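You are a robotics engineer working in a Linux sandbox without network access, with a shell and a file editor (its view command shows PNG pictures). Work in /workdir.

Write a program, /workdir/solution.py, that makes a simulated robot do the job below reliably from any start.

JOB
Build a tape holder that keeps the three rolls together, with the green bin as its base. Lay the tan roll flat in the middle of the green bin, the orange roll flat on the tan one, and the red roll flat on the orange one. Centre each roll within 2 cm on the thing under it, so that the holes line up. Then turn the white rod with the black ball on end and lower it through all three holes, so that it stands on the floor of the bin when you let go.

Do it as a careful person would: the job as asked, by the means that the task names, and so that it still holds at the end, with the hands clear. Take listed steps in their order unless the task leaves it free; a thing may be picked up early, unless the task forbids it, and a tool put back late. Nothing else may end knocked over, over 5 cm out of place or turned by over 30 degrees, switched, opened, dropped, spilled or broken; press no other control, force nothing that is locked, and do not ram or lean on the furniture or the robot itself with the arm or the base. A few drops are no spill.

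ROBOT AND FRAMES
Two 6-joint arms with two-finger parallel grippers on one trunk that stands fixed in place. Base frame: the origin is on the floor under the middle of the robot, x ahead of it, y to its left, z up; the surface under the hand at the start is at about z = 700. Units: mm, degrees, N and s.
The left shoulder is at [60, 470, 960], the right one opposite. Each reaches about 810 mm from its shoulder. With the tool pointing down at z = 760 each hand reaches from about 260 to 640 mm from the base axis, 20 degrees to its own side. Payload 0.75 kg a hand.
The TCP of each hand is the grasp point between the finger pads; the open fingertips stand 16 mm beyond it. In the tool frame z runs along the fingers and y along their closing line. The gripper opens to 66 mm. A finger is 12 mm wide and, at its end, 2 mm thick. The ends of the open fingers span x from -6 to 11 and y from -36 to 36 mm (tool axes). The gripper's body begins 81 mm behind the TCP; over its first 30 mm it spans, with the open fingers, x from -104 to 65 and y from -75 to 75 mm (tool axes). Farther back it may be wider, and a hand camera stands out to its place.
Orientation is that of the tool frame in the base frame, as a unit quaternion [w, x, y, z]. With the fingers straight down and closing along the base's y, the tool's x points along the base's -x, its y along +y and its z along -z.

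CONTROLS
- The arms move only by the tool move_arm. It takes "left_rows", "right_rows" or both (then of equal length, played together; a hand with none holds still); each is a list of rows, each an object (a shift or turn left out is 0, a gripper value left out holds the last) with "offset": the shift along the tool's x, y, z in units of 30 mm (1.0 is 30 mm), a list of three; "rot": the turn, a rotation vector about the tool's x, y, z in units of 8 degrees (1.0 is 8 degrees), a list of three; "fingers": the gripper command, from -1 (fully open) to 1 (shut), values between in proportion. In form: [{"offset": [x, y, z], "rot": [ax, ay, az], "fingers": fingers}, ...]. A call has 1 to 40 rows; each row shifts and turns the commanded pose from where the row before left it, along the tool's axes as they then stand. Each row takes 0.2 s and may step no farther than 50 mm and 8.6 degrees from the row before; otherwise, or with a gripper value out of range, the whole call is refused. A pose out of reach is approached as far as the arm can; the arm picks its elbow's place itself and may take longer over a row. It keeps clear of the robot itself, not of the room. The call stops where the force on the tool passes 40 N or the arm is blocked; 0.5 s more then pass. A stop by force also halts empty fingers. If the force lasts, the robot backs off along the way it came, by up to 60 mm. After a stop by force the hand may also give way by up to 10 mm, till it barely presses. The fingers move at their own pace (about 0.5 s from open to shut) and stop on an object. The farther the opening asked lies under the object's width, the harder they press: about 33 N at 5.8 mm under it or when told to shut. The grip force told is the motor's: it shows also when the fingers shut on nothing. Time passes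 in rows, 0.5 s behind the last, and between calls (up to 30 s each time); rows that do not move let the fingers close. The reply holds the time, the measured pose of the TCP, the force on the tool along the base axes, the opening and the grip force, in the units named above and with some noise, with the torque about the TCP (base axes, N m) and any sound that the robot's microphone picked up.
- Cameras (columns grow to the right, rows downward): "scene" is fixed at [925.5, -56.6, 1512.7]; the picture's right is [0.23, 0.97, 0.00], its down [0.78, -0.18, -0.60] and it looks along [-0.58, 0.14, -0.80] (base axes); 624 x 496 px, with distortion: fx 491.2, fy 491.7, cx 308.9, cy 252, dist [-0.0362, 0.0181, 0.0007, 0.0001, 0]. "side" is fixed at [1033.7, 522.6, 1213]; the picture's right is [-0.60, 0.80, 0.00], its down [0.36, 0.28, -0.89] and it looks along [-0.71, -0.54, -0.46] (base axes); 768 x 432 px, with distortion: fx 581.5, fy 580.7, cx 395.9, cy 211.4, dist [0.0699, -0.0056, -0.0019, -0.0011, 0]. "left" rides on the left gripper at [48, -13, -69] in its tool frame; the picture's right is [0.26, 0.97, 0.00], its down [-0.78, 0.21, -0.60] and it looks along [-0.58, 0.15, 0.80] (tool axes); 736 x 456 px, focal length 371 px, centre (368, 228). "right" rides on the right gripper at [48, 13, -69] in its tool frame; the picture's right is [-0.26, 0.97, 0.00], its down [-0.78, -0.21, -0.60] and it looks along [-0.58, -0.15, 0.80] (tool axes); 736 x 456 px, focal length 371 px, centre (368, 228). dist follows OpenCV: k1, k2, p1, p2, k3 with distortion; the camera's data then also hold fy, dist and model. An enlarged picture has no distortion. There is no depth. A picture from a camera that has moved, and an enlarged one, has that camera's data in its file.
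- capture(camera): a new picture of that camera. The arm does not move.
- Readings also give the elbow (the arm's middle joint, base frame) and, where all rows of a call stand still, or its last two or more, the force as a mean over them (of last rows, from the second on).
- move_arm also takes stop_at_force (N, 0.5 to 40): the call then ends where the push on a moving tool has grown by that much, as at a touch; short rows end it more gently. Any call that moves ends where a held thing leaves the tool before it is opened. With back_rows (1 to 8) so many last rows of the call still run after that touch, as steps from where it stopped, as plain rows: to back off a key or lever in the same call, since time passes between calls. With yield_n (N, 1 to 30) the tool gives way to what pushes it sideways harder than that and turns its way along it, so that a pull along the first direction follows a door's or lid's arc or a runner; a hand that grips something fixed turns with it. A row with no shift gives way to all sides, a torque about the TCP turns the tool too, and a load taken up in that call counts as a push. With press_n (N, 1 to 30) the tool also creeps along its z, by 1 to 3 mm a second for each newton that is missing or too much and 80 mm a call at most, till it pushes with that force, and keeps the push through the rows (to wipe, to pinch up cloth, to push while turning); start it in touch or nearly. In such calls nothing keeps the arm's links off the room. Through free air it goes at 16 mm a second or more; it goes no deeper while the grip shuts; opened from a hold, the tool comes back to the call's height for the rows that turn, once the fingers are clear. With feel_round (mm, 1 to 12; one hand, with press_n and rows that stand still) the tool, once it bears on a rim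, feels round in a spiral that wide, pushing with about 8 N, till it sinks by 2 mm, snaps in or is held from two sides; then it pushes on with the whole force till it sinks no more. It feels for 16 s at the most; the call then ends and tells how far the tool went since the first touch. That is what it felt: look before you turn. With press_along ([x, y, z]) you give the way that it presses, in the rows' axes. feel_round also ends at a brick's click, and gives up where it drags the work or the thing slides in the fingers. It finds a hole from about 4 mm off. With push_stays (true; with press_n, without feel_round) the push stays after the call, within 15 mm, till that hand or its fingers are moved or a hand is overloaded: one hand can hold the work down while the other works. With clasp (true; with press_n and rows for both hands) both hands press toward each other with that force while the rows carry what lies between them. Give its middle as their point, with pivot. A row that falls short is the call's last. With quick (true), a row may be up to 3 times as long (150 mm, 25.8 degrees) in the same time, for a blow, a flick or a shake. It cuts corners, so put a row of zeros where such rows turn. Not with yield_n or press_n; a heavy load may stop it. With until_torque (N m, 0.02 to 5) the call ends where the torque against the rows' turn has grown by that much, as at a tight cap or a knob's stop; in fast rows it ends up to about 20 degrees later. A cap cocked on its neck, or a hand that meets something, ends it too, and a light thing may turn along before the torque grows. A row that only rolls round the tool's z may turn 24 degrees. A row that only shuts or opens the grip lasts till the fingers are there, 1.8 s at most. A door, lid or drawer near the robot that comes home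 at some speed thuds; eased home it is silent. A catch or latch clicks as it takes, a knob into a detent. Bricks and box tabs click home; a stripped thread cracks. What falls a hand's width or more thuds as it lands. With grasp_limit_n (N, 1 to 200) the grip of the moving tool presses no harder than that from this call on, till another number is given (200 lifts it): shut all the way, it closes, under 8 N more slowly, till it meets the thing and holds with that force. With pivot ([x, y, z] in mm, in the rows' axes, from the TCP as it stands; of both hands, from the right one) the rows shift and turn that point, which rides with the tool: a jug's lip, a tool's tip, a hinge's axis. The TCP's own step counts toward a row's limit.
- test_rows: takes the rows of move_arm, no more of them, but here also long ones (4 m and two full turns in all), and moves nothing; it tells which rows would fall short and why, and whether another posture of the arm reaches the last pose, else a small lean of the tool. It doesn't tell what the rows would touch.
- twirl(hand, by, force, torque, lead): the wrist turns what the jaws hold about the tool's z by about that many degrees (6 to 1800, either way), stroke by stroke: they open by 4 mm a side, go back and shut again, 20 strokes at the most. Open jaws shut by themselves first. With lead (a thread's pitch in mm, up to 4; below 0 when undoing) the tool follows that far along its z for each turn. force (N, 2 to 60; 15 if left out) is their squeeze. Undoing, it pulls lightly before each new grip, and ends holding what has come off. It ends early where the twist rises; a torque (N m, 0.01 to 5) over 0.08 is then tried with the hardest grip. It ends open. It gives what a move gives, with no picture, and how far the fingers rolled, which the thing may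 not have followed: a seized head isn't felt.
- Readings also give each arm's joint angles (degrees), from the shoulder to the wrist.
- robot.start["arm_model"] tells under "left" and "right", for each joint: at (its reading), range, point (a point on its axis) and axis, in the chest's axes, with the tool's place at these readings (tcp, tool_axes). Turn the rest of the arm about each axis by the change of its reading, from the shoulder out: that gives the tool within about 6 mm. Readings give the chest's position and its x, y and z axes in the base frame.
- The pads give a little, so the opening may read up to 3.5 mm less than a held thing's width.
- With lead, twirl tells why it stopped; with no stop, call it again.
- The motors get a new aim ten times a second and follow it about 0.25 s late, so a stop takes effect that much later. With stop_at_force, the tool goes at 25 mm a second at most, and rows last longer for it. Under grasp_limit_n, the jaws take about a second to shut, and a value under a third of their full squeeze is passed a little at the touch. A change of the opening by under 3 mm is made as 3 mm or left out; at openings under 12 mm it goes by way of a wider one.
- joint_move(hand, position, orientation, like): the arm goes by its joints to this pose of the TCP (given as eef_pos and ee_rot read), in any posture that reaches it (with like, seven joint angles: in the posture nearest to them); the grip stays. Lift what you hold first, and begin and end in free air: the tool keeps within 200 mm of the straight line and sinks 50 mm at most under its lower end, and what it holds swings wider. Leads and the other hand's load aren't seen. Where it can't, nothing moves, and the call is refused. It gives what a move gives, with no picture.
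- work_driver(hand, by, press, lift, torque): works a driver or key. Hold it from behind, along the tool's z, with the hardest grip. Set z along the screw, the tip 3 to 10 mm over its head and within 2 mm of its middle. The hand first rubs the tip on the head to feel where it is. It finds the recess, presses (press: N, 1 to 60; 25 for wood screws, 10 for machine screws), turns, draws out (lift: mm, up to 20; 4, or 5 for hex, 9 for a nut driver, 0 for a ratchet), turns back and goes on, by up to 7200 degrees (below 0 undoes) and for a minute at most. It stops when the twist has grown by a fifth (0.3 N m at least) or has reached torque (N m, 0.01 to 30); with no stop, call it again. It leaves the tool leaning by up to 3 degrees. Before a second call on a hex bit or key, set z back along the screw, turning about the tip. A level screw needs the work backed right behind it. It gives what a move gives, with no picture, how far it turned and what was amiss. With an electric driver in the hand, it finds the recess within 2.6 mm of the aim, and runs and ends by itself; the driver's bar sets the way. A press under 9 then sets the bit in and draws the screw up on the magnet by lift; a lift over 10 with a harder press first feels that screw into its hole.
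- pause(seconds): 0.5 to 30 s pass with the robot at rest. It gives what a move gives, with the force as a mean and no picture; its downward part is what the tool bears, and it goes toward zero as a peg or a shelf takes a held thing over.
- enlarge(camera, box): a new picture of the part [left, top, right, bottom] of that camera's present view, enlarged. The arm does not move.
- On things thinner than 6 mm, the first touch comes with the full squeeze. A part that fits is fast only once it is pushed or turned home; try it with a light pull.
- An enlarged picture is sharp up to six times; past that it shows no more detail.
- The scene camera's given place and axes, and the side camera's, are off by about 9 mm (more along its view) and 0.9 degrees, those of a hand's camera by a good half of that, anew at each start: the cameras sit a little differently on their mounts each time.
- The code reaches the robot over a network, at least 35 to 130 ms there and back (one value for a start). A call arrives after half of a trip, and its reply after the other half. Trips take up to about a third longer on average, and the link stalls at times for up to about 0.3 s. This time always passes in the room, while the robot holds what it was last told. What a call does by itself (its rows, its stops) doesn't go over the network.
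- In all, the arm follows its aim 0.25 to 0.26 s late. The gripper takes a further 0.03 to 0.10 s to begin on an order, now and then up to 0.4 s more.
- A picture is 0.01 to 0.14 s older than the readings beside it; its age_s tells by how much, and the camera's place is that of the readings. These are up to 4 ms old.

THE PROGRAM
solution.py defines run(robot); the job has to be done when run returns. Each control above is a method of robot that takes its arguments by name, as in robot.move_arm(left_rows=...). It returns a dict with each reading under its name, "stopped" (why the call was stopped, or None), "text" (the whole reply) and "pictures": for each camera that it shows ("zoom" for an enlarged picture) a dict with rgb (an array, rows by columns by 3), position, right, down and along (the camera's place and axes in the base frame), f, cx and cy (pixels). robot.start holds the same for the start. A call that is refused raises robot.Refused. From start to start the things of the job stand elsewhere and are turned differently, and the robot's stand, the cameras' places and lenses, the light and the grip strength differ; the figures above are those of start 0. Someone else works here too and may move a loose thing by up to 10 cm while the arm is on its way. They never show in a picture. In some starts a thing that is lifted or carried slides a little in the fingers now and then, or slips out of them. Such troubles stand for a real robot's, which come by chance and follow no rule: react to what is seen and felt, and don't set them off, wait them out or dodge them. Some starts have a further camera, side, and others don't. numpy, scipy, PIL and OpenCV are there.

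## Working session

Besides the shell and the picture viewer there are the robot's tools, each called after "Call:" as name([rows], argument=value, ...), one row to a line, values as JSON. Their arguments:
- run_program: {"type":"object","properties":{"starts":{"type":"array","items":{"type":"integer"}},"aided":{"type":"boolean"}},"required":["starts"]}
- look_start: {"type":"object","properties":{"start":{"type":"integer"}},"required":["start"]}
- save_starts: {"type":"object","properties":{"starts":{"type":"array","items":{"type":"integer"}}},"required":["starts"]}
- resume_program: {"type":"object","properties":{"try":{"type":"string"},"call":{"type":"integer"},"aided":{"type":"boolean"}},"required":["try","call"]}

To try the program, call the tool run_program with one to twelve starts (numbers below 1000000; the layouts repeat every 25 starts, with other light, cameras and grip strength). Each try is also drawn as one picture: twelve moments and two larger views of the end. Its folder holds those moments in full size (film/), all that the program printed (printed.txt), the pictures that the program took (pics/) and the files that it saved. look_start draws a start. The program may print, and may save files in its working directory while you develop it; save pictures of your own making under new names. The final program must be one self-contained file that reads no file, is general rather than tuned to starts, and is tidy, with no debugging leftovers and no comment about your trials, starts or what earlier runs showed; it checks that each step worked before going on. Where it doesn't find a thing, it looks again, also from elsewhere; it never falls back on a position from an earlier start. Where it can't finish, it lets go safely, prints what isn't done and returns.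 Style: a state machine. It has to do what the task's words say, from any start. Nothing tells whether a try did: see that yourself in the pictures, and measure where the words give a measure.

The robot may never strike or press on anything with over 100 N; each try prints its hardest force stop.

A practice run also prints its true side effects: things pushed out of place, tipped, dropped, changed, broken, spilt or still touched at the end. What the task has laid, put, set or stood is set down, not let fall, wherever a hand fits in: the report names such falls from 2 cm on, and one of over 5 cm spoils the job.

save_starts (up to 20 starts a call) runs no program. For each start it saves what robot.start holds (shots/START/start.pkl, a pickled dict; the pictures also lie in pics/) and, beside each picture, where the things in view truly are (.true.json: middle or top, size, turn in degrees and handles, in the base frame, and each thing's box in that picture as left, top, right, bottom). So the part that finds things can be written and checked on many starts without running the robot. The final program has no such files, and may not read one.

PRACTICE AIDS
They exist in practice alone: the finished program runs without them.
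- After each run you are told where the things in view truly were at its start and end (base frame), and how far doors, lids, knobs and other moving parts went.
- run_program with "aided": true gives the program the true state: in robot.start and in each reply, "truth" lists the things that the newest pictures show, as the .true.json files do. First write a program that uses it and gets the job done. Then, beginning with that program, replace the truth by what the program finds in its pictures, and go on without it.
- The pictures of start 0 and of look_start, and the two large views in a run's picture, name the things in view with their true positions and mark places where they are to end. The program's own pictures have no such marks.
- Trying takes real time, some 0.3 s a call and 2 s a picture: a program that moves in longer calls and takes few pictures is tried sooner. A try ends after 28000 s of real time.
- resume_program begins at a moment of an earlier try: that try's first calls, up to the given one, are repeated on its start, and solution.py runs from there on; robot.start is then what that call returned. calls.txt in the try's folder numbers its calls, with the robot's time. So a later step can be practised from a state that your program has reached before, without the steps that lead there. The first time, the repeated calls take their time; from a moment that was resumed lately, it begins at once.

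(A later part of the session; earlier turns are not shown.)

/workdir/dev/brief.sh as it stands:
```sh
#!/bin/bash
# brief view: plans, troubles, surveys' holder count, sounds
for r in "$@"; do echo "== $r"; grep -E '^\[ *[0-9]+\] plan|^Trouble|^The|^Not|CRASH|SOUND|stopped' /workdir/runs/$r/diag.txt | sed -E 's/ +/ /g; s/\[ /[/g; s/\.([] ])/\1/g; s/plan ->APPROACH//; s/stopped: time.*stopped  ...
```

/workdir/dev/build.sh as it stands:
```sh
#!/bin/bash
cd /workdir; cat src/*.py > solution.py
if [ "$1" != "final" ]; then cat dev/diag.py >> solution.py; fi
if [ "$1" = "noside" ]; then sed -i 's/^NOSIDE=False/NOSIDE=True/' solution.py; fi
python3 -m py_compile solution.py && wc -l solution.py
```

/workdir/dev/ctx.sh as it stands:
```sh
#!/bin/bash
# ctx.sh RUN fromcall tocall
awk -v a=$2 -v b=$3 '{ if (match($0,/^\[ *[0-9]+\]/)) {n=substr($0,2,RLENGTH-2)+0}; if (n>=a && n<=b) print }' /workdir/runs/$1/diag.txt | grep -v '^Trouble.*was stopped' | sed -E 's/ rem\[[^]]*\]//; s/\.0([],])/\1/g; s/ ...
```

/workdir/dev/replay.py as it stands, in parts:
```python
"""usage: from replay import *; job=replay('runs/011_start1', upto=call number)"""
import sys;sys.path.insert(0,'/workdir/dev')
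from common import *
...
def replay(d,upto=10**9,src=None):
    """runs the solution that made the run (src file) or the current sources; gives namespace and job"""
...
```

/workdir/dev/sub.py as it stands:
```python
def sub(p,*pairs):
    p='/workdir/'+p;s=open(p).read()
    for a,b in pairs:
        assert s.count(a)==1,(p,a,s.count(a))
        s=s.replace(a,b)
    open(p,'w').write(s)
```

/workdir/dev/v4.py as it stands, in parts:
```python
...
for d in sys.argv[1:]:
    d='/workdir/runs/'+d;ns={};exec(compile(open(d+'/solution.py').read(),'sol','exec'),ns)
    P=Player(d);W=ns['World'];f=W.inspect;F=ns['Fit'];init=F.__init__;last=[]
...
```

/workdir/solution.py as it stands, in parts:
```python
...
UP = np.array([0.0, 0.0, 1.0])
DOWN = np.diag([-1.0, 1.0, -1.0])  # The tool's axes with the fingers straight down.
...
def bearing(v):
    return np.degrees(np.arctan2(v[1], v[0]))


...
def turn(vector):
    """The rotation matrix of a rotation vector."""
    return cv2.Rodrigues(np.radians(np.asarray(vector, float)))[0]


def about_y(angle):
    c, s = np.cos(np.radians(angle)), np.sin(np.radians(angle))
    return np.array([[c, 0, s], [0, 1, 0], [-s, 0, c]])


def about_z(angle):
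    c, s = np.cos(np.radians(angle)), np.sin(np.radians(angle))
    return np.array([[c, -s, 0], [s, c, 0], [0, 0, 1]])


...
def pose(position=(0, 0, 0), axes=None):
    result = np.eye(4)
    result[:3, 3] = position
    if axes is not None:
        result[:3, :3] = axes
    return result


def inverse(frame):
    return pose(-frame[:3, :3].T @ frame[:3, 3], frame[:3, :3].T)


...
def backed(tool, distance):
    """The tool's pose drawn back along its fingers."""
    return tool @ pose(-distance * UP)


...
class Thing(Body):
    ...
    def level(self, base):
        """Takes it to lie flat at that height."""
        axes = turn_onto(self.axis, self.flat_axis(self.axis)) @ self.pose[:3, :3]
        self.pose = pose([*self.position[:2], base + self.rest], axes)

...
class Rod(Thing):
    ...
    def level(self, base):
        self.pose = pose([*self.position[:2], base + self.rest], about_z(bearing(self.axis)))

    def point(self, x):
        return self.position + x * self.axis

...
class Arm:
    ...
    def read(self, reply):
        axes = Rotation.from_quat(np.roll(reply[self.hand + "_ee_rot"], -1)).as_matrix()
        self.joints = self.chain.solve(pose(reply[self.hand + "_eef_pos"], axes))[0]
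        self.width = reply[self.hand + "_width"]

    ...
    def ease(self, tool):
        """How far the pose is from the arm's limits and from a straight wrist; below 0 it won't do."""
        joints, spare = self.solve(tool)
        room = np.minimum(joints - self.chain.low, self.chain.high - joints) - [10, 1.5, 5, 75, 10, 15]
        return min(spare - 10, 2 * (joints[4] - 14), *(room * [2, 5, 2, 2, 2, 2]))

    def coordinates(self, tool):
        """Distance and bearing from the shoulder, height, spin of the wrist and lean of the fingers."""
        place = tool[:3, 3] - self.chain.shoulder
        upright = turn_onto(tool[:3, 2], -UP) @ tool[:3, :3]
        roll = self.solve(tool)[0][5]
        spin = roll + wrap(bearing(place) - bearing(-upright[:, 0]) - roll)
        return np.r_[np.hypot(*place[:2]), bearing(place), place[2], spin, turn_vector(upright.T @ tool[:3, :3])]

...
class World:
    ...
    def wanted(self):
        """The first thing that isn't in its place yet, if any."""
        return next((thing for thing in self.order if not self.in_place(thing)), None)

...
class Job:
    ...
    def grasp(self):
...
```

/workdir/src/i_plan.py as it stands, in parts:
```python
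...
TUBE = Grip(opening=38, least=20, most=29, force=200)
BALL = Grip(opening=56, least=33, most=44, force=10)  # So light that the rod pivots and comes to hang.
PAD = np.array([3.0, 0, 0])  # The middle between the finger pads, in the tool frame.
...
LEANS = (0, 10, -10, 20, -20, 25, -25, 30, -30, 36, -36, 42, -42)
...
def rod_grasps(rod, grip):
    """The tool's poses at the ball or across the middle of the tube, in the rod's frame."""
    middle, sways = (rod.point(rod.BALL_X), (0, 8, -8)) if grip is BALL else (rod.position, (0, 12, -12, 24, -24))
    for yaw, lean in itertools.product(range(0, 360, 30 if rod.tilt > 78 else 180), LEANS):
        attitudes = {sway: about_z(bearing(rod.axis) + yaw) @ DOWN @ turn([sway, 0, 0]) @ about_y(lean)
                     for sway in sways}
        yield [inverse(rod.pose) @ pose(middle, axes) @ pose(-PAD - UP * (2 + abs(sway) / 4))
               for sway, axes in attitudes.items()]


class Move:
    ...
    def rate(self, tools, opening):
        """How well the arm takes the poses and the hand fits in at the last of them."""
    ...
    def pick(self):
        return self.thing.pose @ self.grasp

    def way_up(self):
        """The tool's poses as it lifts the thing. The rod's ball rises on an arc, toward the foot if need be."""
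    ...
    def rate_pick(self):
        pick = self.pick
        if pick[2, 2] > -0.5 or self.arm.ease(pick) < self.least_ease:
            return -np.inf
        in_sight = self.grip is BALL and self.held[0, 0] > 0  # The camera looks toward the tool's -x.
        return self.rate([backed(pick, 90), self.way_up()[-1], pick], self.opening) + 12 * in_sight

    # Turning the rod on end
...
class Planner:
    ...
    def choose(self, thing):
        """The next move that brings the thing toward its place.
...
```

View /workdir/runs/021_start19/film.png

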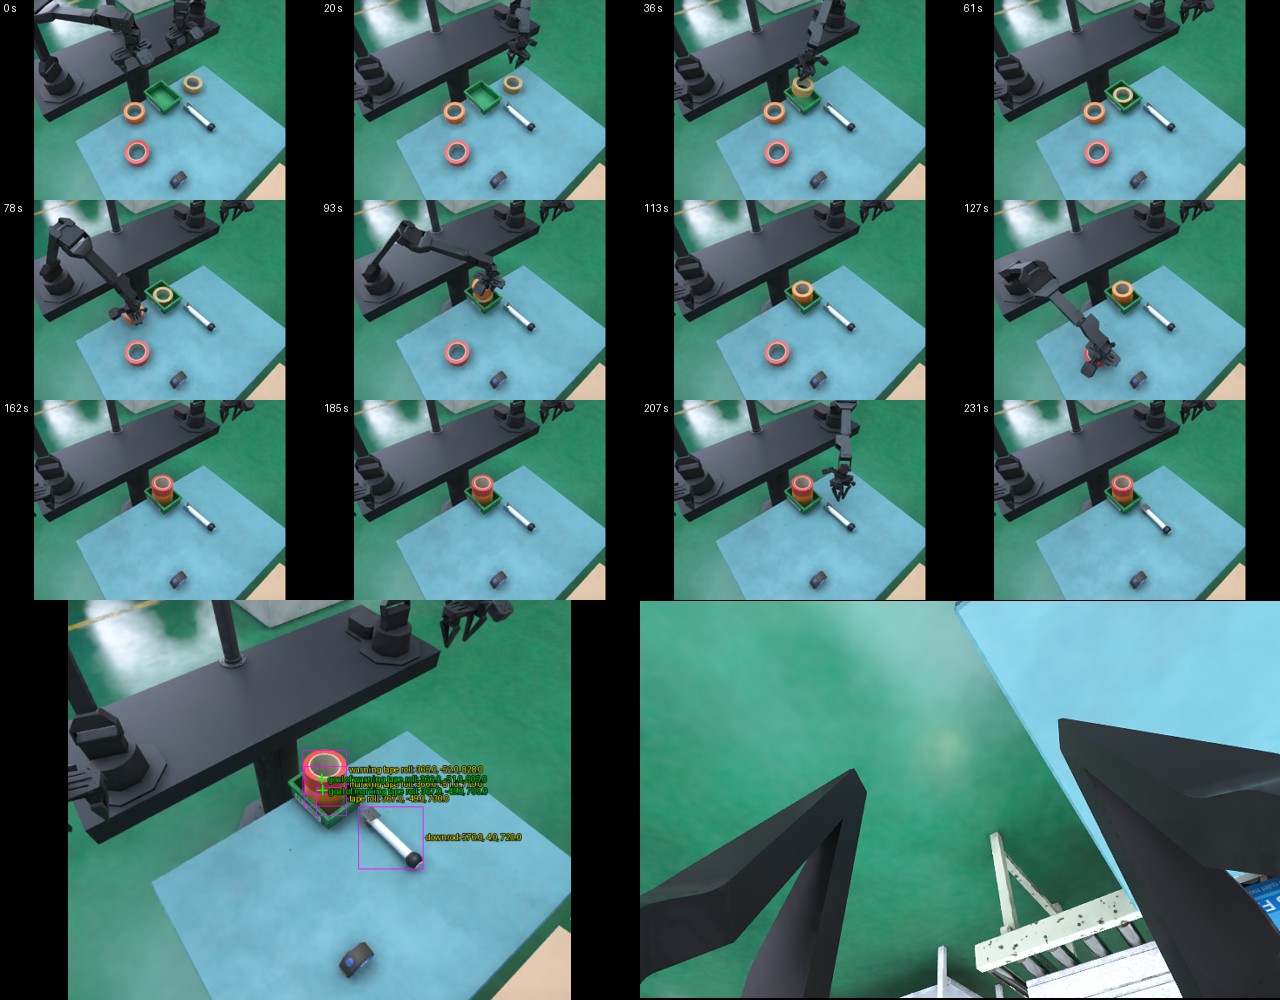

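```bash
cd /workdir && cat > /tmp/e2.py <<'EOF'
import sys,os;sys.path.insert(0,'/workdir/dev')
from sub import sub
os.chdir('/workdir')
sub('src/i_plan.py',
("""    \"\"\"The tool's poses at the ball or across the middle of the tube, in the rod's frame.\"\"\"
    middle, sways = (rod.point(rod.BALL_X), (0, 8, -8)) if grip is BALL else (rod.position, (0, 12, -12, 24, -24))
    for yaw, lean in itertools.product(range(0, 360, 30 if rod.tilt > 78 else 180), LEANS):
        attitudes = {sway: about_z(bearing(rod.axis) + yaw) @ DOWN @ turn([sway, 0, 0]) @ about_y(lean)
                     for sway in sways}
        yield [inverse(rod.pose) @ pose(middle, axes) @ pose(-PAD - UP * (2 + abs(sway) / 4))
               for sway, axes in attitudes.items()]
""","""    \"\"\"For each way of holding it, the tool's poses at the ball or across the tube, in the rod's frame.\"\"\"
    places, sways = ([rod.BALL_X], (0, 8, -8)) if grip is BALL else ((0, -22, -44), (0, 12, -12, 22, -22, 30, -30))
    for yaw, lean in itertools.product(range(0, 360, 30 if rod.tilt > 78 else 180), LEANS):
        upright = about_z(bearing(rod.axis) + yaw) @ DOWN
        yield [inverse(rod.pose) @ pose(rod.point(x), upright @ turn([sway, 0, 0]) @ about_y(lean))
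               @ pose(-PAD - UP * (2 + abs(sway) / 5)) for x in places for sway in sways]
"""),
("""        in_sight = self.grip is BALL and self.held[0, 0] > 0  # The camera looks toward the tool's -x.
        return self.rate([backed(pick, 90), self.way_up()[-1], pick], self.opening) + 12 * in_sight
""","""        merit = self.rate([backed(pick, 90), self.way_up()[-1], pick], self.opening)
        if self.grip is TUBE:  # It is held best at its middle, and with the fingers on a level.
            return merit - 0.15 * abs(self.grasp[0, 3]) - 60 * pick[2, 1] ** 2
        return merit + 12 * (self.grip is BALL and self.held[0, 0] > 0)  # The camera looks toward the tool's -x.
"""))
EOF
python3 /tmp/e2.py && cat > dev/p1.py <<'EOF'
"""p1.py RUN call ... : plans with the current planner in a recorded state"""
from replay import *
import io,contextlib
d='/workdir/runs/'+sys.argv[1]
for n in map(int,sys.argv[2:]):
    with contextlib.redirect_stdout(io.StringIO()): ns,job=replay(d,n,d+'/solution.py')
    exec(compile(open('/workdir/src/i_plan.py').read(),'plan','exec'),ns)
    W=job.world;t0=time.process_time();P=ns['Planner'](W,job.arms,job.failed);m=P.choose(W.wanted)
    if m is None: print(n,'none',time.process_time()-t0);continue
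    print(n,W.wanted.name,W.wanted.position,m.arm.hand,'tier',P.most_lean,P.least_ease,'grasp',m.grasp[:3,3],'pick',m.arm.coordinates(m.pick).round(),'ease',round(m.arm.ease(m.pick)),'spot',None if m.spot is None else (m.spot[:2,3],round(bearing(m.spot[:3,0]))),'%.1fs'%(time.process_time()-t0))
EOF
cd dev && python3 p1.py 021_start19 128 132 159
```

```text
128 rod [578.3  33.1 721. ] left tier 20 16 grasp [-42.4   4.2   7.3] pick [ 645.  -42. -232.  -49.   30.   -9.    0.] ease 37 spot (array([484., 168.]), -104) 4.1s
132 rod [578.5  31.7 721. ] left tier 20 16 grasp [-20.4   4.2   7.3] pick [ 663.  -41. -232.  -54.   30.   -9.    0.] ease 23 spot (array([508., 168.]), -136) 3.9s
159 rod [576.1   8.3 721. ] left tier 30 9 grasp [-21.9   4.3   7.4] pick [ 673.  -43. -232.  -49.   31.  -18.   -0.] ease 21 spot (array([508., 168.]), -104) 6.5s
```

```bash
cd /workdir && dev/build.sh noside
```

```text
2056 solution.py
```

Call:
run_program(starts=[19,12,15,8,22,10], aided=true)

```text
start 19: the program ran to its end; ended at 256 s after 206 calls; force stops 0; side effects: none; picture: runs/022_start19/film.png
truly, at the start (base frame, mm): tape roll middle [398.0, 150.0, 724.0], turned -9.0 degrees; first green parts bin top [367.0, -51.0, 706.0], turned 4.0 degrees; marking tape roll middle [358.0, -229.0, 725.0], turned -4.0 degrees; warning tape roll middle [548.0, -337.0, 724.0], turned -125.0 degrees; downrod middle [578.0, 28.0, 721.0], turned 4.0 degrees; parts bin middle [367.0, -51.0, 730.0], turned 4.0 degrees
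truly, at the end (base frame, mm): tape roll middle [366.0, -47.0, 730.0], turned -3.0 degrees; marking tape roll middle [367.0, -48.0, 779.0], turned 38.0 degrees; warning tape roll middle [367.0, -47.0, 828.0], turned -126.0 degrees; downrod middle [364.0, -47.0, 806.0], turned -178.0 degrees
The tape holder is built.
cpu 47 s False

start 12: the program ran to its end; ended at 258 s after 178 calls; force stops 0; side effects: none; picture: runs/022_start12/film.png
truly, at the start (base frame, mm): tape roll middle [374.0, 233.0, 724.0], turned -12.0 degrees; first green parts bin top [380.0, -44.0, 706.0], turned -90.0 degrees; marking tape roll middle [397.0, -245.0, 725.0], turned -76.0 degrees; warning tape roll middle [541.0, -88.0, 724.0], turned -177.0 degrees; downrod middle [580.0, 131.0, 721.0], turned 166.0 degrees; parts bin middle [380.0, -44.0, 730.0], turned -90.0 degrees
truly, at the end (base frame, mm): tape roll middle [371.0, -43.0, 730.0], turned -94.0 degrees; first green parts bin top [373.0, -44.0, 706.0], turned -90.0 degrees; marking tape roll middle [373.0, -43.0, 779.0], turned -18.0 degrees; warning tape roll middle [375.0, -44.0, 828.0], turned -159.0 degrees; downrod middle [376.0, -43.0, 806.0], turned 22.0 degrees
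Trouble in APPROACH: the right hand's camera doesn't show the orange roll where it was
The tape holder is built.
cpu 39 s False

start 15: the program ran to its end; ended at 267 s after 179 calls; force stops 0; side effects: none; picture: runs/022_start15/film.png
truly, at the start (base frame, mm): tape roll middle [378.0, 328.0, 724.0], turned 91.0 degrees; first green parts bin top [489.0, 41.0, 706.0], turned -171.0 degrees; marking tape roll middle [355.0, -197.0, 725.0], turned 121.0 degrees; warning tape roll middle [579.0, -148.0, 724.0], turned 17.0 degrees; downrod middle [547.0, 303.0, 721.0], turned 160.0 degrees; parts bin middle [489.0, 41.0, 730.0], turned -171.0 degrees; tape measure middle [750.0, -182.0, 733.0], turned -90.0 degrees
truly, at the end (base frame, mm): tape roll middle [489.0, 44.0, 730.0], turned -63.0 degrees; marking tape roll middle [489.0, 43.0, 779.0], turned -27.0 degrees; warning tape roll middle [489.0, 43.0, 828.0], turned 1.0 degrees; downrod middle [490.0, 42.0, 806.0], turned -67.0 degrees
Trouble in APPROACH: the left hand's camera doesn't show the rod where it was
The tape holder is built.
cpu 47 s False

start 8: the program ran to its end; ended at 271 s after 200 calls; force stops 0; side effects: none; picture: runs/022_start8/film.png
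truly, at the start (base frame, mm): tape roll middle [435.0, 275.0, 724.0], turned 42.0 degrees; first green parts bin top [430.0, 61.0, 706.0], turned -90.0 degrees; marking tape roll middle [437.0, -198.0, 725.0], turned 26.0 degrees; warning tape roll middle [581.0, -180.0, 724.0], turned -2.0 degrees; downrod middle [572.0, 146.0, 721.0], turned -105.0 degrees; parts bin middle [430.0, 61.0, 730.0], turned -90.0 degrees
truly, at the end (base frame, mm): tape roll middle [440.0, 60.0, 730.0], turned 125.0 degrees; marking tape roll middle [436.0, 61.0, 779.0], turned -54.0 degrees; warning tape roll middle [439.0, 62.0, 828.0], turned -18.0 degrees; downrod middle [439.0, 63.0, 806.0], turned 87.0 degrees
The tape holder is built.
cpu 42 s False

start 22: the program ran to its end; ended at 356 s after 252 calls; force stops 0; side effects: none; picture: runs/022_start22/film.png
truly, at the start (base frame, mm): tape roll middle [346.0, 248.0, 724.0], turned 154.0 degrees; first green parts bin top [403.0, -4.0, 706.0], turned -179.0 degrees; marking tape roll middle [307.0, -153.0, 725.0], turned 169.0 degrees; warning tape roll middle [577.0, -253.0, 724.0], turned 74.0 degrees; downrod middle [559.0, 91.0, 721.0], turned -99.0 degrees; parts bin middle [403.0, -4.0, 730.0], turned -179.0 degrees; tape measure middle [700.0, -243.0, 733.0], turned -90.0 degrees
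truly, at the end (base frame, mm): tape roll middle [400.0, 0.0, 730.0], turned -35.0 degrees; marking tape roll middle [400.0, -2.0, 779.0], turned -35.0 degrees; warning tape roll middle [401.0, -1.0, 828.0], turned 104.0 degrees; downrod middle [402.0, 0.0, 806.0], turned -58.0 degrees
Trouble in APPROACH: the left hand's camera doesn't show the rod where it was
Trouble in APPROACH: the left hand's camera doesn't show the rod where it was
Trouble in APPROACH: the left hand's camera doesn't show the rod where it was
The tape holder is built.
cpu 77 s False

start 10: the program ran to its end; ended at 377 s after 248 calls; force stops 0; side effects: none; picture: runs/022_start10/film.png
truly, at the start (base frame, mm): tape roll middle [370.0, -11.0, 724.0], turned -90.0 degrees; first green parts bin top [463.0, -202.0, 706.0], turned 41.0 degrees; marking tape roll middle [354.0, -408.0, 725.0], turned -72.0 degrees; warning tape roll middle [543.0, -430.0, 724.0], turned 73.0 degrees; downrod middle [453.0, 111.0, 721.0], turned -10.0 degrees; parts bin middle [463.0, -202.0, 730.0], turned 41.0 degrees; tape measure middle [750.0, -391.0, 733.0], turned -90.0 degrees
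truly, at the end (base frame, mm): tape roll middle [456.0, -201.0, 730.0], turned -105.0 degrees; marking tape roll middle [458.0, -202.0, 779.0], turned -67.0 degrees; warning tape roll middle [457.0, -201.0, 828.0], turned 98.0 degrees; downrod middle [459.0, -198.0, 806.0], turned 80.0 degrees; parts bin middle [456.0, -204.0, 730.0], turned 39.0 degrees
Trouble in CARRY: the rod can't be put down as it is held
Trouble in CARRY: the rod can't be put down as it is held
Trouble in CARRY: the rod can't be put down as it is held
Trouble in ALIGN: the rod isn't seen in the fingers
Trouble in RECOVER: the rod isn't seen in the fingers
Trouble in RECOVER: the rod isn't seen in the fingers
The tape holder is built.
cpu 65 s False
```

```bash
cd /workdir && dev/brief.sh 022_start22 022_start10 022_start12 022_start15 022_start19 022_start8; dev/ctx.sh 022_start10 120 250 | cut -c1-250
```

```text
== 022_start22
[11]  tan roll left pick[393 -116 -0 -0]
[49]  orange roll right pick[425 135 -0 0]
[91]  red roll right pick[514 132 0 -0]
[124] plan ->SEARCH 
[128]  rod left spot [508 192] pick[588 70 -12 -0]
Trouble in APPROACH: the left hand's camera doesn't show the rod where it was
[139] plan ->SEARCH 
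[142]  rod left spot [484 216] pick[550 47 -12 10]
[148]  rod left spot [508 192] pick[604 -115 12 0]
Trouble in APPROACH: the left hand's camera doesn't show the rod where it was
[160]  rod left spot [508 192] pick[624 -117 12 10]
Trouble in APPROACH: the left hand's camera doesn't show the rod where it was
[169]  rod left spot [508 192] pick[606 66 -12 -10]
[204]  rod left pick[557 -116 -0 10]
The tape holder is built.
== 022_start10
[9]  tan roll right pick[509 134 -0 0]
[48]  orange roll right pick[346 -80 0 -0]
[82]  red roll right pick[531 -87 0 -0]
[118]  rod left spot [364 -24] pick[536 147 0 10]
      3 Trouble in CARRY: the rod can't be put down as it is held
Trouble in ALIGN: the rod isn't seen in the fingers
      2 Trouble in RECOVER: the rod isn't seen in the fingers
[170]  rod left spot [364 0] pick[474 -35 0 0]
[198]  rod right pick[515 -58 -0 10]
The tape holder is built.
== 022_start12
[9]  tan roll left pick[368 51 -0 10]
[50]  orange roll right pick[439 -62 0 0]
Trouble in APPROACH: the right hand's camera doesn't show the orange roll where it was
[63]  orange roll right pick[507 -63 -0 0]
[99]  red roll right pick[563 84 -0 0]
[134]  rod left pick[549 -22 8 0]
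The tape holder is built.
== 022_start15
[8]  tan roll left pick[398 -75 0 -10]
[39]  orange roll right pick[412 -7 0 25]
[89]  red roll right pick[566 111 -0 25]
[122]  rod left pick[434 2 0 -0]
Trouble in APPROACH: the left hand's camera doesn't show the rod where it was
[134]  rod left pick[516 0 0 0]
The tape holder is built.
== 022_start19
[10]  tan roll left pick[424 -137 -0 10]
[47]  orange roll right pick[420 126 -0 -0]
[90]  red roll right pick[551 -76 0 0]
[125]  rod left spot [484 168] pick[645 -49 30 -9]
[162]  rod left pick[565 -121 0 10]
The tape holder is built.
== 022_start8
[10]  tan roll left pick[489 61 -0 -0]
[49]  orange roll right pick[495 -53 0 -20]
[89]  red roll right pick[546 89 -0 20]
[120]  rod left spot [484 240] pick[599 -105 12 10]
[153]  rod left pick[422 -52 0 0]
The tape holder is built.
[123] approach->GRASP w38.0 tool[442.1 115.8 766.9] off[-0 1.2 -3.1 -0.8 2.5 -1.8] true[453 111 721] tilt0 est-true[-0.8 -1.8 0] tilt0.0
[128] grasp ->LIFT w23.2 tool[449.8 108.7 722.5] true[453 109 721] tilt0 est-true[-0.8 0.2 0] tilt0.0
[130] lift ->CARRY w23.2 tool[446.8 111.1 752] true[450 111 750] tilt1 est-true[-0 -0.9 0.9] tilt0.1 hang100 ball[83.9 -0 15.4]
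[133] carry ->ALIGN w23.2 tool[363.9 -14.8 763] true[366 -22 765] tilt8 est-true[84 132.1 -14.1] tilt0.1 at[579 -134 0 9] hang100 ball[83.9 -0 15.4]
[135] align ->CARRY w23.2 tool[365 -14.9 762.7] true[366 -23 765] tilt8 est-true[-6.3 3.1 -17.6] tilt25.5 inbin[44 197.3 35] ph1.0 hang74 ball[81.4 -8.2 -6.8]
[135] carry ->TROUBLE w23.2 tool[365 -14.9 762.7] true[366 -23 765] tilt8 est-true[-6.3 3.1 -17.6] tilt25.5 at[579 -134 -0 9] hang74 ball[81.4 -8.2 -6.8]
Trouble in CARRY: the rod can't be put down as it is held
[137] recover ->SET_ASIDE w23.2 tool[365.2 -15.2 762.8] true[366 -23 765] tilt8 est-true[-6.1 -0.3 -15.4] tilt25.5 hang74 ball[84.7 -8.4 -8.5]
[137] set_aside->CARRY w23.2 tool[365.2 -15.2 762.8] true[366 -23 765] tilt8 est-true[-6.1 -0.3 -15.4] tilt25.5 hang74 ball[84.7 -8.4 -8.5]
[140] carry ->ALIGN w22.8 tool[356.4 -43.6 806.1] true[360 -38 805] tilt45 est-true[-0.1 14.7 -55.4] tilt25.5 at[600 32 -2 -16] hang74 ball[84.7 -8.4 -8.5]
[142] align ->CARRY w22.8 tool[357.7 -45.8 806.7] true[361 -38 806] tilt45 est-true[-2.2 -3.2 -2.6] tilt41.0 inbin[30.6 188.8 76] ph12.0 hang114 ball[80.7 0.3 34.6]
[142] carry ->TROUBLE w22.8 tool[357.7 -45.8 806.7] true[361 -38 806] tilt45 est-true[-2.2 -3.2 -2.6] tilt41.0 at[602 34 -4 -18] hang114 ball[80.7 0.3 34.6]
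Trouble in CARRY: the rod can't be put down as it is held
[144] recover ->SET_ASIDE w22.8 tool[358.5 -45.7 806.6] true[361 -39 806] tilt45 est-true[-1.5 -2.4 -2.6] tilt41.6 hang114 ball[79.9 0.5 35.5]
[144] set_aside->CARRY w22.8 tool[358.5 -45.7 806.6] true[361 -39 806] tilt45 est-true[-1.5 -2.4 -2.6] tilt41.6 hang114 ball[79.9 0.5 35.5]
[147] carry ->ALIGN w22.8 tool[362 -34.9 755.1] true[366 -39 762] tilt9 est-true[-6.5 -2.4 41.4] tilt41.6 at[595 -135 -0 24] hang114 ball[79.9 0.5 35.5]
[152] align ->CARRY w22.8 tool[368.6 -36.9 767.1] true[369 -42 772] tilt16 est-true[-4.5 -0.8 -14.3] tilt13.7 inbin[34.3 180.6 42] ph3.0 hang92 ball[85.3 -7.8 13.4]
[152] carry ->TROUBLE w22.8 tool[368.6 -36.9 767.1] true[369 -42 772] tilt16 est-true[-4.5 -0.8 -14.3] tilt13.7 at[600 -135 2 15] hang92 ball[85.3 -7.8 13.4]
Trouble in CARRY: the rod can't be put down as it is held
[154] recover ->SET_ASIDE w22.8 tool[368.2 -37.3 767] true[369 -43 772] tilt16 est-true[-5.3 -1 -16.1] tilt16.1 hang89 ball[85.7 -7.7 11.8]
[154] set_aside->CARRY w22.8 tool[368.2 -37.3 767] true[369 -43 772] tilt16 est-true[-5.3 -1 -16.1] tilt16.1 hang89 ball[85.7 -7.7 11.8]
[157] carry ->ALIGN w22.8 tool[406.1 153.7 773] true[408 154 774] tilt38 est-true[-44.3 -198 -18.1] tilt16.1 at[475 145 -0 -1] hang89 ball[85.7 -7.7 11.8]
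[158] align ->TROUBLE w22.8 tool[406.1 153.7 773] true[408 154 774] tilt38 est-true[1.8 -4.2 -13.6] tilt0.1 inbin[188 308.4 44] ph-13.0 hang89 ball[85.7 -7.7 11.8]
Trouble in ALIGN: the rod isn't seen in the fingers
[160] recover ->TROUBLE w22.8 tool[406.3 153.6 773] true[409 154 773] tilt38 est-true[1.1 -4.3 -12.6] tilt0.1 hang89 ball[85.7 -7.7 11.8]
Trouble in RECOVER: the rod isn't seen in the fingers
[162] recover ->TROUBLE w22.8 tool[406.6 153.5 772.9] true[409 154 773] tilt38 est-true[1.3 -4.4 -12.7] tilt0.1 hang89 ball[85.7 -7.7 11.8]
Trouble in RECOVER: the rod isn't seen in the fingers
[162] recover ->SINK w22.8 tool[406.6 153.5 772.9] true[409 154 773] tilt38 est-true[1.3 -4.4 -12.7] tilt0.1 hang89 ball[85.7 -7.7 11.8]
[164] sink ->WITHDRAW w22.4 tool[407.4 153.5 730.7] true[407 155 730] tilt9 est-true[3.3 -5.4 30.3] tilt0.1
[166] withdraw->SURVEY w36.5 tool[408.2 152.9 780.5] true[404 158 721] tilt0 est-true[6.3 -8.4 39.3] tilt0.1
[170] survey ->PLAN gauge[-2.8 6.2] tan[0.1 -0.3 0.3] orange[0.4 0.5 0.3] red[0.3 -0.5 0.3] rod[-0.9 -1.9 0] holder 4
[170] plan ->APPROACH rod left spot [364 0] pick[474 -35 0 0]
[175] approach->GRASP w37.6 tool[406.3 158.4 768.1] off[0.1 0.2 -1.2 -3 1 -0.5] true[404 158 721] tilt0 est-true[-0.7 -1.9 0] tilt0.0
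[179] grasp ->LIFT w22.4 tool[407.3 155.2 723.1] true[404 157 721] tilt0 est-true[-0.7 -0.9 0] tilt0.0
[181] lift ->CARRY w22.4 tool[404.3 156.4 753.6] true[401 159 752] tilt0 est-true[-1.1 -1.7 -0.1] tilt0.3 hang-90 ball[-77.5 0.3 1.6]
[183] carry ->ALIGN w22.4 tool[362.8 1.6 760.3] true[366 8 758] tilt2 est-true[33.9 149.3 -6.1] tilt0.3 at[564 15 -0 0] hang-90 ball[-77.5 0.3 1.6]
[185] align ->LOWER w22.4 tool[365.1 1.2 760.3] true[366 8 758] tilt2 est-true[-1.5 -2.5 -0.5] tilt1.5 inbin[63.5 221.4 28] ph-4.0 hang-89 ball[-77.6 0 1.6]
[191] lower ->RELEASE w22.4 tool[361.3 3.1 721.9] true[362 10 721] tilt0 est-true[-1.8 -2.3 -1.1] tilt0.1 inbin[61.6 225.5 -9] ph-3.0 hang-90 ball[-77.3 0.3 1.6]
[195] release ->SURVEY w40.7 tool[361.9 1.7 778.3] true[362 10 721] tilt0 est-true[-1.8 -1.5 0] tilt0.0 inbin[61.6 225.5 -9] ph-3.0
[198] survey ->PLAN gauge[-3 6.1] tan[0.1 -0.3 0.3] orange[0.4 0.5 0.3] red[0.1 -0.6 0.3] rod[-2 -2.2 0] holder 4
[198] plan ->APPROACH rod right pick[515 -58 -0 10]
[203] approach->GRASP w55.9 tool[381.1 -59.6 767] off[-0.5 -2.3 3.1 1.1 -1.5 1.5] true[362 10 721] tilt0 est-true[-1.9 -2.2 0] tilt0.0
[207] grasp ->LIFT w38.0 tool[383.7 -66.3 722.7] true[362 10 721] tilt0 est-true[-1.9 -2.2 0] tilt0.0
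[208] lift ->UPEND w39.5 tool[384.8 -68.3 907.4] true[393 -73 820] tilt97 est-true[-32.9 80.8 -99] tilt0.0 hang21 ball[3 -0 2]
[218] upend ->CARRY w38.4 tool[538.3 -375.8 1021.6] true[565 -395 944] tilt107 est-true[-11.7 -2.3 -7.6] tilt71.9 at[489 -120 0 25] hang7 ball[-2.5 -1.5 6.6]
[221] carry ->ALIGN w38.4 tool[458.3 -205 1071.9] true[466 -201 989] tilt89 est-true[87.3 -196.3 -52.6] tilt71.9 at[477 -117 2 7] hang7 ball[-2.5 -1.5 6.6]
[226] align ->LOWER w38.4 tool[458.4 -203.9 1061.9] true[460 -198 977] tilt90 est-true[-1.9 -3.6 -3.6] tilt89.7 inbin[6.9 2.1 247] ph14.0 hang9 ball[-2.5 -1.2 6.3]
[240] lower ->RELEASE w38.0 tool[458 -201.4 892.7] true[459 -198 806] tilt90 est-true[-2 3.1 -0.1] tilt87.1 inbin[6.1 2.8 76] ph-15.0 hang10 ball[-2.3 -1.6 4.7]
[245] release ->SURVEY w55.9 tool[448.7 -203.2 948.3] true[459 -198 806] tilt90 est-true[-1 -0.1 -0] tilt89.3 inbin[6.1 2.8 76] ph5.0
The tape holder is built.
[248] survey ->DONE gauge[-3.1 6.1] tan[0.1 -0.3 0.3] orange[0.4 0.5 0.3] red[-0 -0.7 0.3] rod[-1.2 -0.2 -0] holder 5
```

```bash
cd /workdir && dev/ctx.sh 022_start22 120 215 | cut -c1-250; cat dev/v1.py dev/v2.py
```

```text
[121] release ->SURVEY w33.8 tool[358.6 -12.7 890.3] true[401 -1 828] tilt0 est-true[0.3 0.2 0.3] tilt0.0 inbin[-1 1 98] ph-5.0
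[124] survey ->PLAN gauge[6.1 1.6] tan[-0.3 -0.4 0.3] orange[-0.1 -0.8 0.3] red[-0 -0.4 0.3] rod MISSING holder 4
[124] plan ->SEARCH 
[128] search ->PLAN 
[128] plan ->APPROACH rod left spot [508 192] pick[588 70 -12 -0]
[133] approach->TROUBLE w37.7 tool[557.1 187.2 815.7] off[-1.6 0.4 -0.7 4.1 1.3 -1.2] true[559 91 721] tilt0 est-true[14.4 53.4 0] tilt0.0
Trouble in APPROACH: the left hand's camera doesn't show the rod where it was
[133] recover ->WITHDRAW w37.7 tool[557.1 187.2 815.7] true[559 91 721] tilt0 est-true[14.4 53.4 0] tilt0.0
[135] withdraw->SURVEY w37.7 tool[548.1 187.4 860.3] true[559 91 721] tilt0 est-true[14.4 53.4 0] tilt0.0
[139] survey ->PLAN gauge[6.1 1.6] tan[-0.3 -0.4 0.3] orange[-0.1 -0.8 0.3] red[-0.1 -0.4 0.3] rod MISSING holder 4
[139] plan ->SEARCH 
[142] search ->PLAN 
[142] plan ->APPROACH rod left spot [484 216] pick[550 47 -12 10]
[148] approach->PLAN w37.7 tool[514.8 158.7 874] off[-1.6 0.4 -0.7 4.1 1.3 -1.2] true[559 91 721] tilt0 est-true[1.5 -3.5 0] tilt0.0
[148] plan ->APPROACH rod left spot [508 192] pick[604 -115 12 0]
[155] approach->TROUBLE w37.7 tool[559.1 135.1 770] off[-8.6 3.6 -6.5 5.4 1 -7] true[559 91 721] tilt0 est-true[1.5 -3.5 0] tilt0.0
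Trouble in APPROACH: the left hand's camera doesn't show the rod where it was
[155] recover ->WITHDRAW w37.7 tool[559.1 135.1 770] true[559 91 721] tilt0 est-true[1.5 -3.5 0] tilt0.0
[157] withdraw->SURVEY w37.7 tool[548.6 136 817.3] true[559 91 721] tilt0 est-true[1.5 -3.5 0] tilt0.0
[160] survey ->PLAN gauge[6.1 1.6] tan[-0.3 -0.4 0.3] orange[-0.1 -0.8 0.3] red[-0.1 -0.4 0.3] rod[1.5 -3.5 0] holder 4
[160] plan ->APPROACH rod left spot [508 192] pick[624 -117 12 10]
[164] approach->TROUBLE w37.7 tool[538.6 116.4 828.2] off[-8.6 3.6 -6.5 5.4 1 -7] true[559 91 721] tilt0 est-true[1.5 -3.5 0] tilt0.0
Trouble in APPROACH: the left hand's camera doesn't show the rod where it was
[164] recover ->WITHDRAW w37.7 tool[538.6 116.4 828.2] true[559 91 721] tilt0 est-true[1.5 -3.5 0] tilt0.0
[166] withdraw->SURVEY w37.7 tool[530.8 124.8 875.3] true[559 91 721] tilt0 est-true[1.5 -3.5 0] tilt0.0
[169] survey ->PLAN gauge[6.1 1.7] tan[-0.3 -0.4 0.3] orange[-0.1 -0.8 0.3] red[-0 -0.3 0.3] rod[1.5 -3.5 0] holder 4
[169] plan ->APPROACH rod left spot [508 192] pick[606 66 -12 -10]
[175] approach->GRASP w37.7 tool[560.8 138.4 766.9] off[-2.1 0.5 -1.1 5.1 1.4 -2.6] true[559 91 721] tilt0 est-true[1.7 -3.8 0] tilt0.0
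[178] grasp ->LIFT w23.9 tool[565.9 129.5 726.1] true[559 91 721] tilt0 est-true[1.8 -4 0] tilt0.0
[180] lift ->CARRY w23.8 tool[565.8 130.7 753.8] true[559 92 744] tilt7 est-true[2 -4.6 -0.1] tilt7.3 hang-107 ball[-119.7 0.7 41.2]
[184] carry ->ALIGN w23.8 tool[528.2 235.4 800.4] true[515 194 798] tilt12 est-true[46.2 -106.1 -54.1] tilt7.3 at[519 77 -0 -17] hang-107 ball[-119.7 0.7 41.2]
[189] align ->LOWER w23.8 tool[522.4 235.8 757.7] true[508 195 754] tilt12 est-true[3 -3.7 -0.3] tilt0.1 inbin[-111.4 -193.1 24] ph3.0 hang-107 ball[-120.9 0.8 41.9]
[196] lower ->RELEASE w23.8 tool[527.9 238.6 726.5] true[514 197 723] tilt11 est-true[3.5 -2 -0.3] tilt0.0 inbin[-117.4 -195 -7] ph4.0 hang-107 ball[-119.9 0.9 41.6]
[201] release ->SURVEY w41.8 tool[527.9 253.5 778.5] true[511 198 721] tilt0 est-true[3.3 -2.3 0] tilt0.0 inbin[-114.4 -196 -9] ph5.0
[204] survey ->PLAN gauge[6.2 1.7] tan[-0.3 -0.4 0.3] orange[-0.1 -0.8 0.3] red[0 -0.3 0.3] rod[2.9 -3.5 0] holder 4
[204] plan ->APPROACH rod left pick[557 -116 -0 10]
[211] approach->GRASP w55.8 tool[500 123.1 765.3] off[-1.7 0.8 -1.8 3.1 2.2 -1] true[511 198 721] tilt0 est-true[3.1 -3.2 -0] tilt0.0
"""v1.py RUN call [call...] : overlay of the last fit made after each call"""
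from replay import *
import io,contextlib
d='/workdir/runs/'+sys.argv[1];calls=[int(a) for a in sys.argv[2:]]
ns={};exec(compile(open(d+'/solution.py').read(),'sol','exec'),ns)
P=Player(d,max(calls));F=ns['Fit'];init=F.__init__;ims={};info={}
def new(self,*a,**k):
    init(self,*a,**k)
    if P.n in calls:
        vs=list(dict.fromkeys(m.view for m in self.matches))
        ims[P.n]=[draw(v,self.matches) for v in vs]
        info[P.n]=[(vs.index(m.view),m.thing.name,m.good(),m.expected) for m in self.matches if m.expected]
F.__init__=new
with contextlib.redirect_stdout(io.StringIO()):
    try: ns['run'](P)
    except Stop: pass
for n in calls: print(n,info.get(n))
allims=[i for n in calls for i in ims.get(n,[])]
mont(allims,2,'/tmp/m.png')
"""v2.py RUN a b name: every fit that involves the thing between calls a and b"""
from replay import *
import io,contextlib
d='/workdir/runs/'+sys.argv[1];a,b=int(sys.argv[2]),int(sys.argv[3]);name=sys.argv[4]
ns={};exec(compile((open(d+'/solution.py').read() if not os.environ.get('CUR') else ''.join(open(f).read() for f in sorted(glob.glob('/workdir/src/*.py')))+open('/workdir/dev/diag.py').read().replace('NOSIDE=False','NOSIDE='+str('NOSIDE=True' in open(d+'/solution.py').read()))),'sol','exec'),ns)
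P=Player(d,b);F=ns['Fit'];init=F.__init__;ims=[];out=[];labels=[]
def new(self,sights,free,reaches,*x,**k):
    init(self,sights,free,reaches,*x,**k)
    ms=[m for m in self.matches if name in m.thing.name]
    if P.n>=a and ms:
        t=ms[0].thing
        out.append(f'{P.n} {self.before[t][:3,3] if t in free else None} -> {t.position} yaw {bearing(t.pose[:3,0]):.1f} {[(m.good(),m.expected,round(float(m.scale.mean()),1) if len(m.scale) else 0) for m in ms]} {reaches}')
        for m in ms:
            if m.view.focal[0]>800: ims.append(draw(m.view,[m]));labels.append(str(P.n))
F.__init__=new
with contextlib.redirect_stdout(io.StringIO()):
    try: ns['run'](P)
    except Stop: pass
print('\n'.join(out))
mont(ims[-6:],3,'/tmp/m.png',labels[-6:])
```

```bash
cd /workdir/dev && python3 v1.py 022_start10 130 134 135 158 && cp /tmp/m.png /tmp/m1.png; sed -n '128,137p' ../runs/022_start10/calls.txt | cut -c1-150
```

```text
130 [(0, 'rod', 21, 50)]
134 [(0, 'rod', 18, 54)]
135 [(0, 'rod', 37, 49), (1, 'green bin', 36, 42), (1, 'rod', 9, 54)]
158 [(0, 'rod', 17, 50)]
128 178.7 s move_arm
129 180.2 s move_arm
130 180.3 s capture
131 189.8 s move_arm
132 193.4 s move_arm
133 193.5 s capture
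134 193.7 s capture
135 194.3 s enlarge
136 195.4 s move_arm
137 195.5 s capture
```

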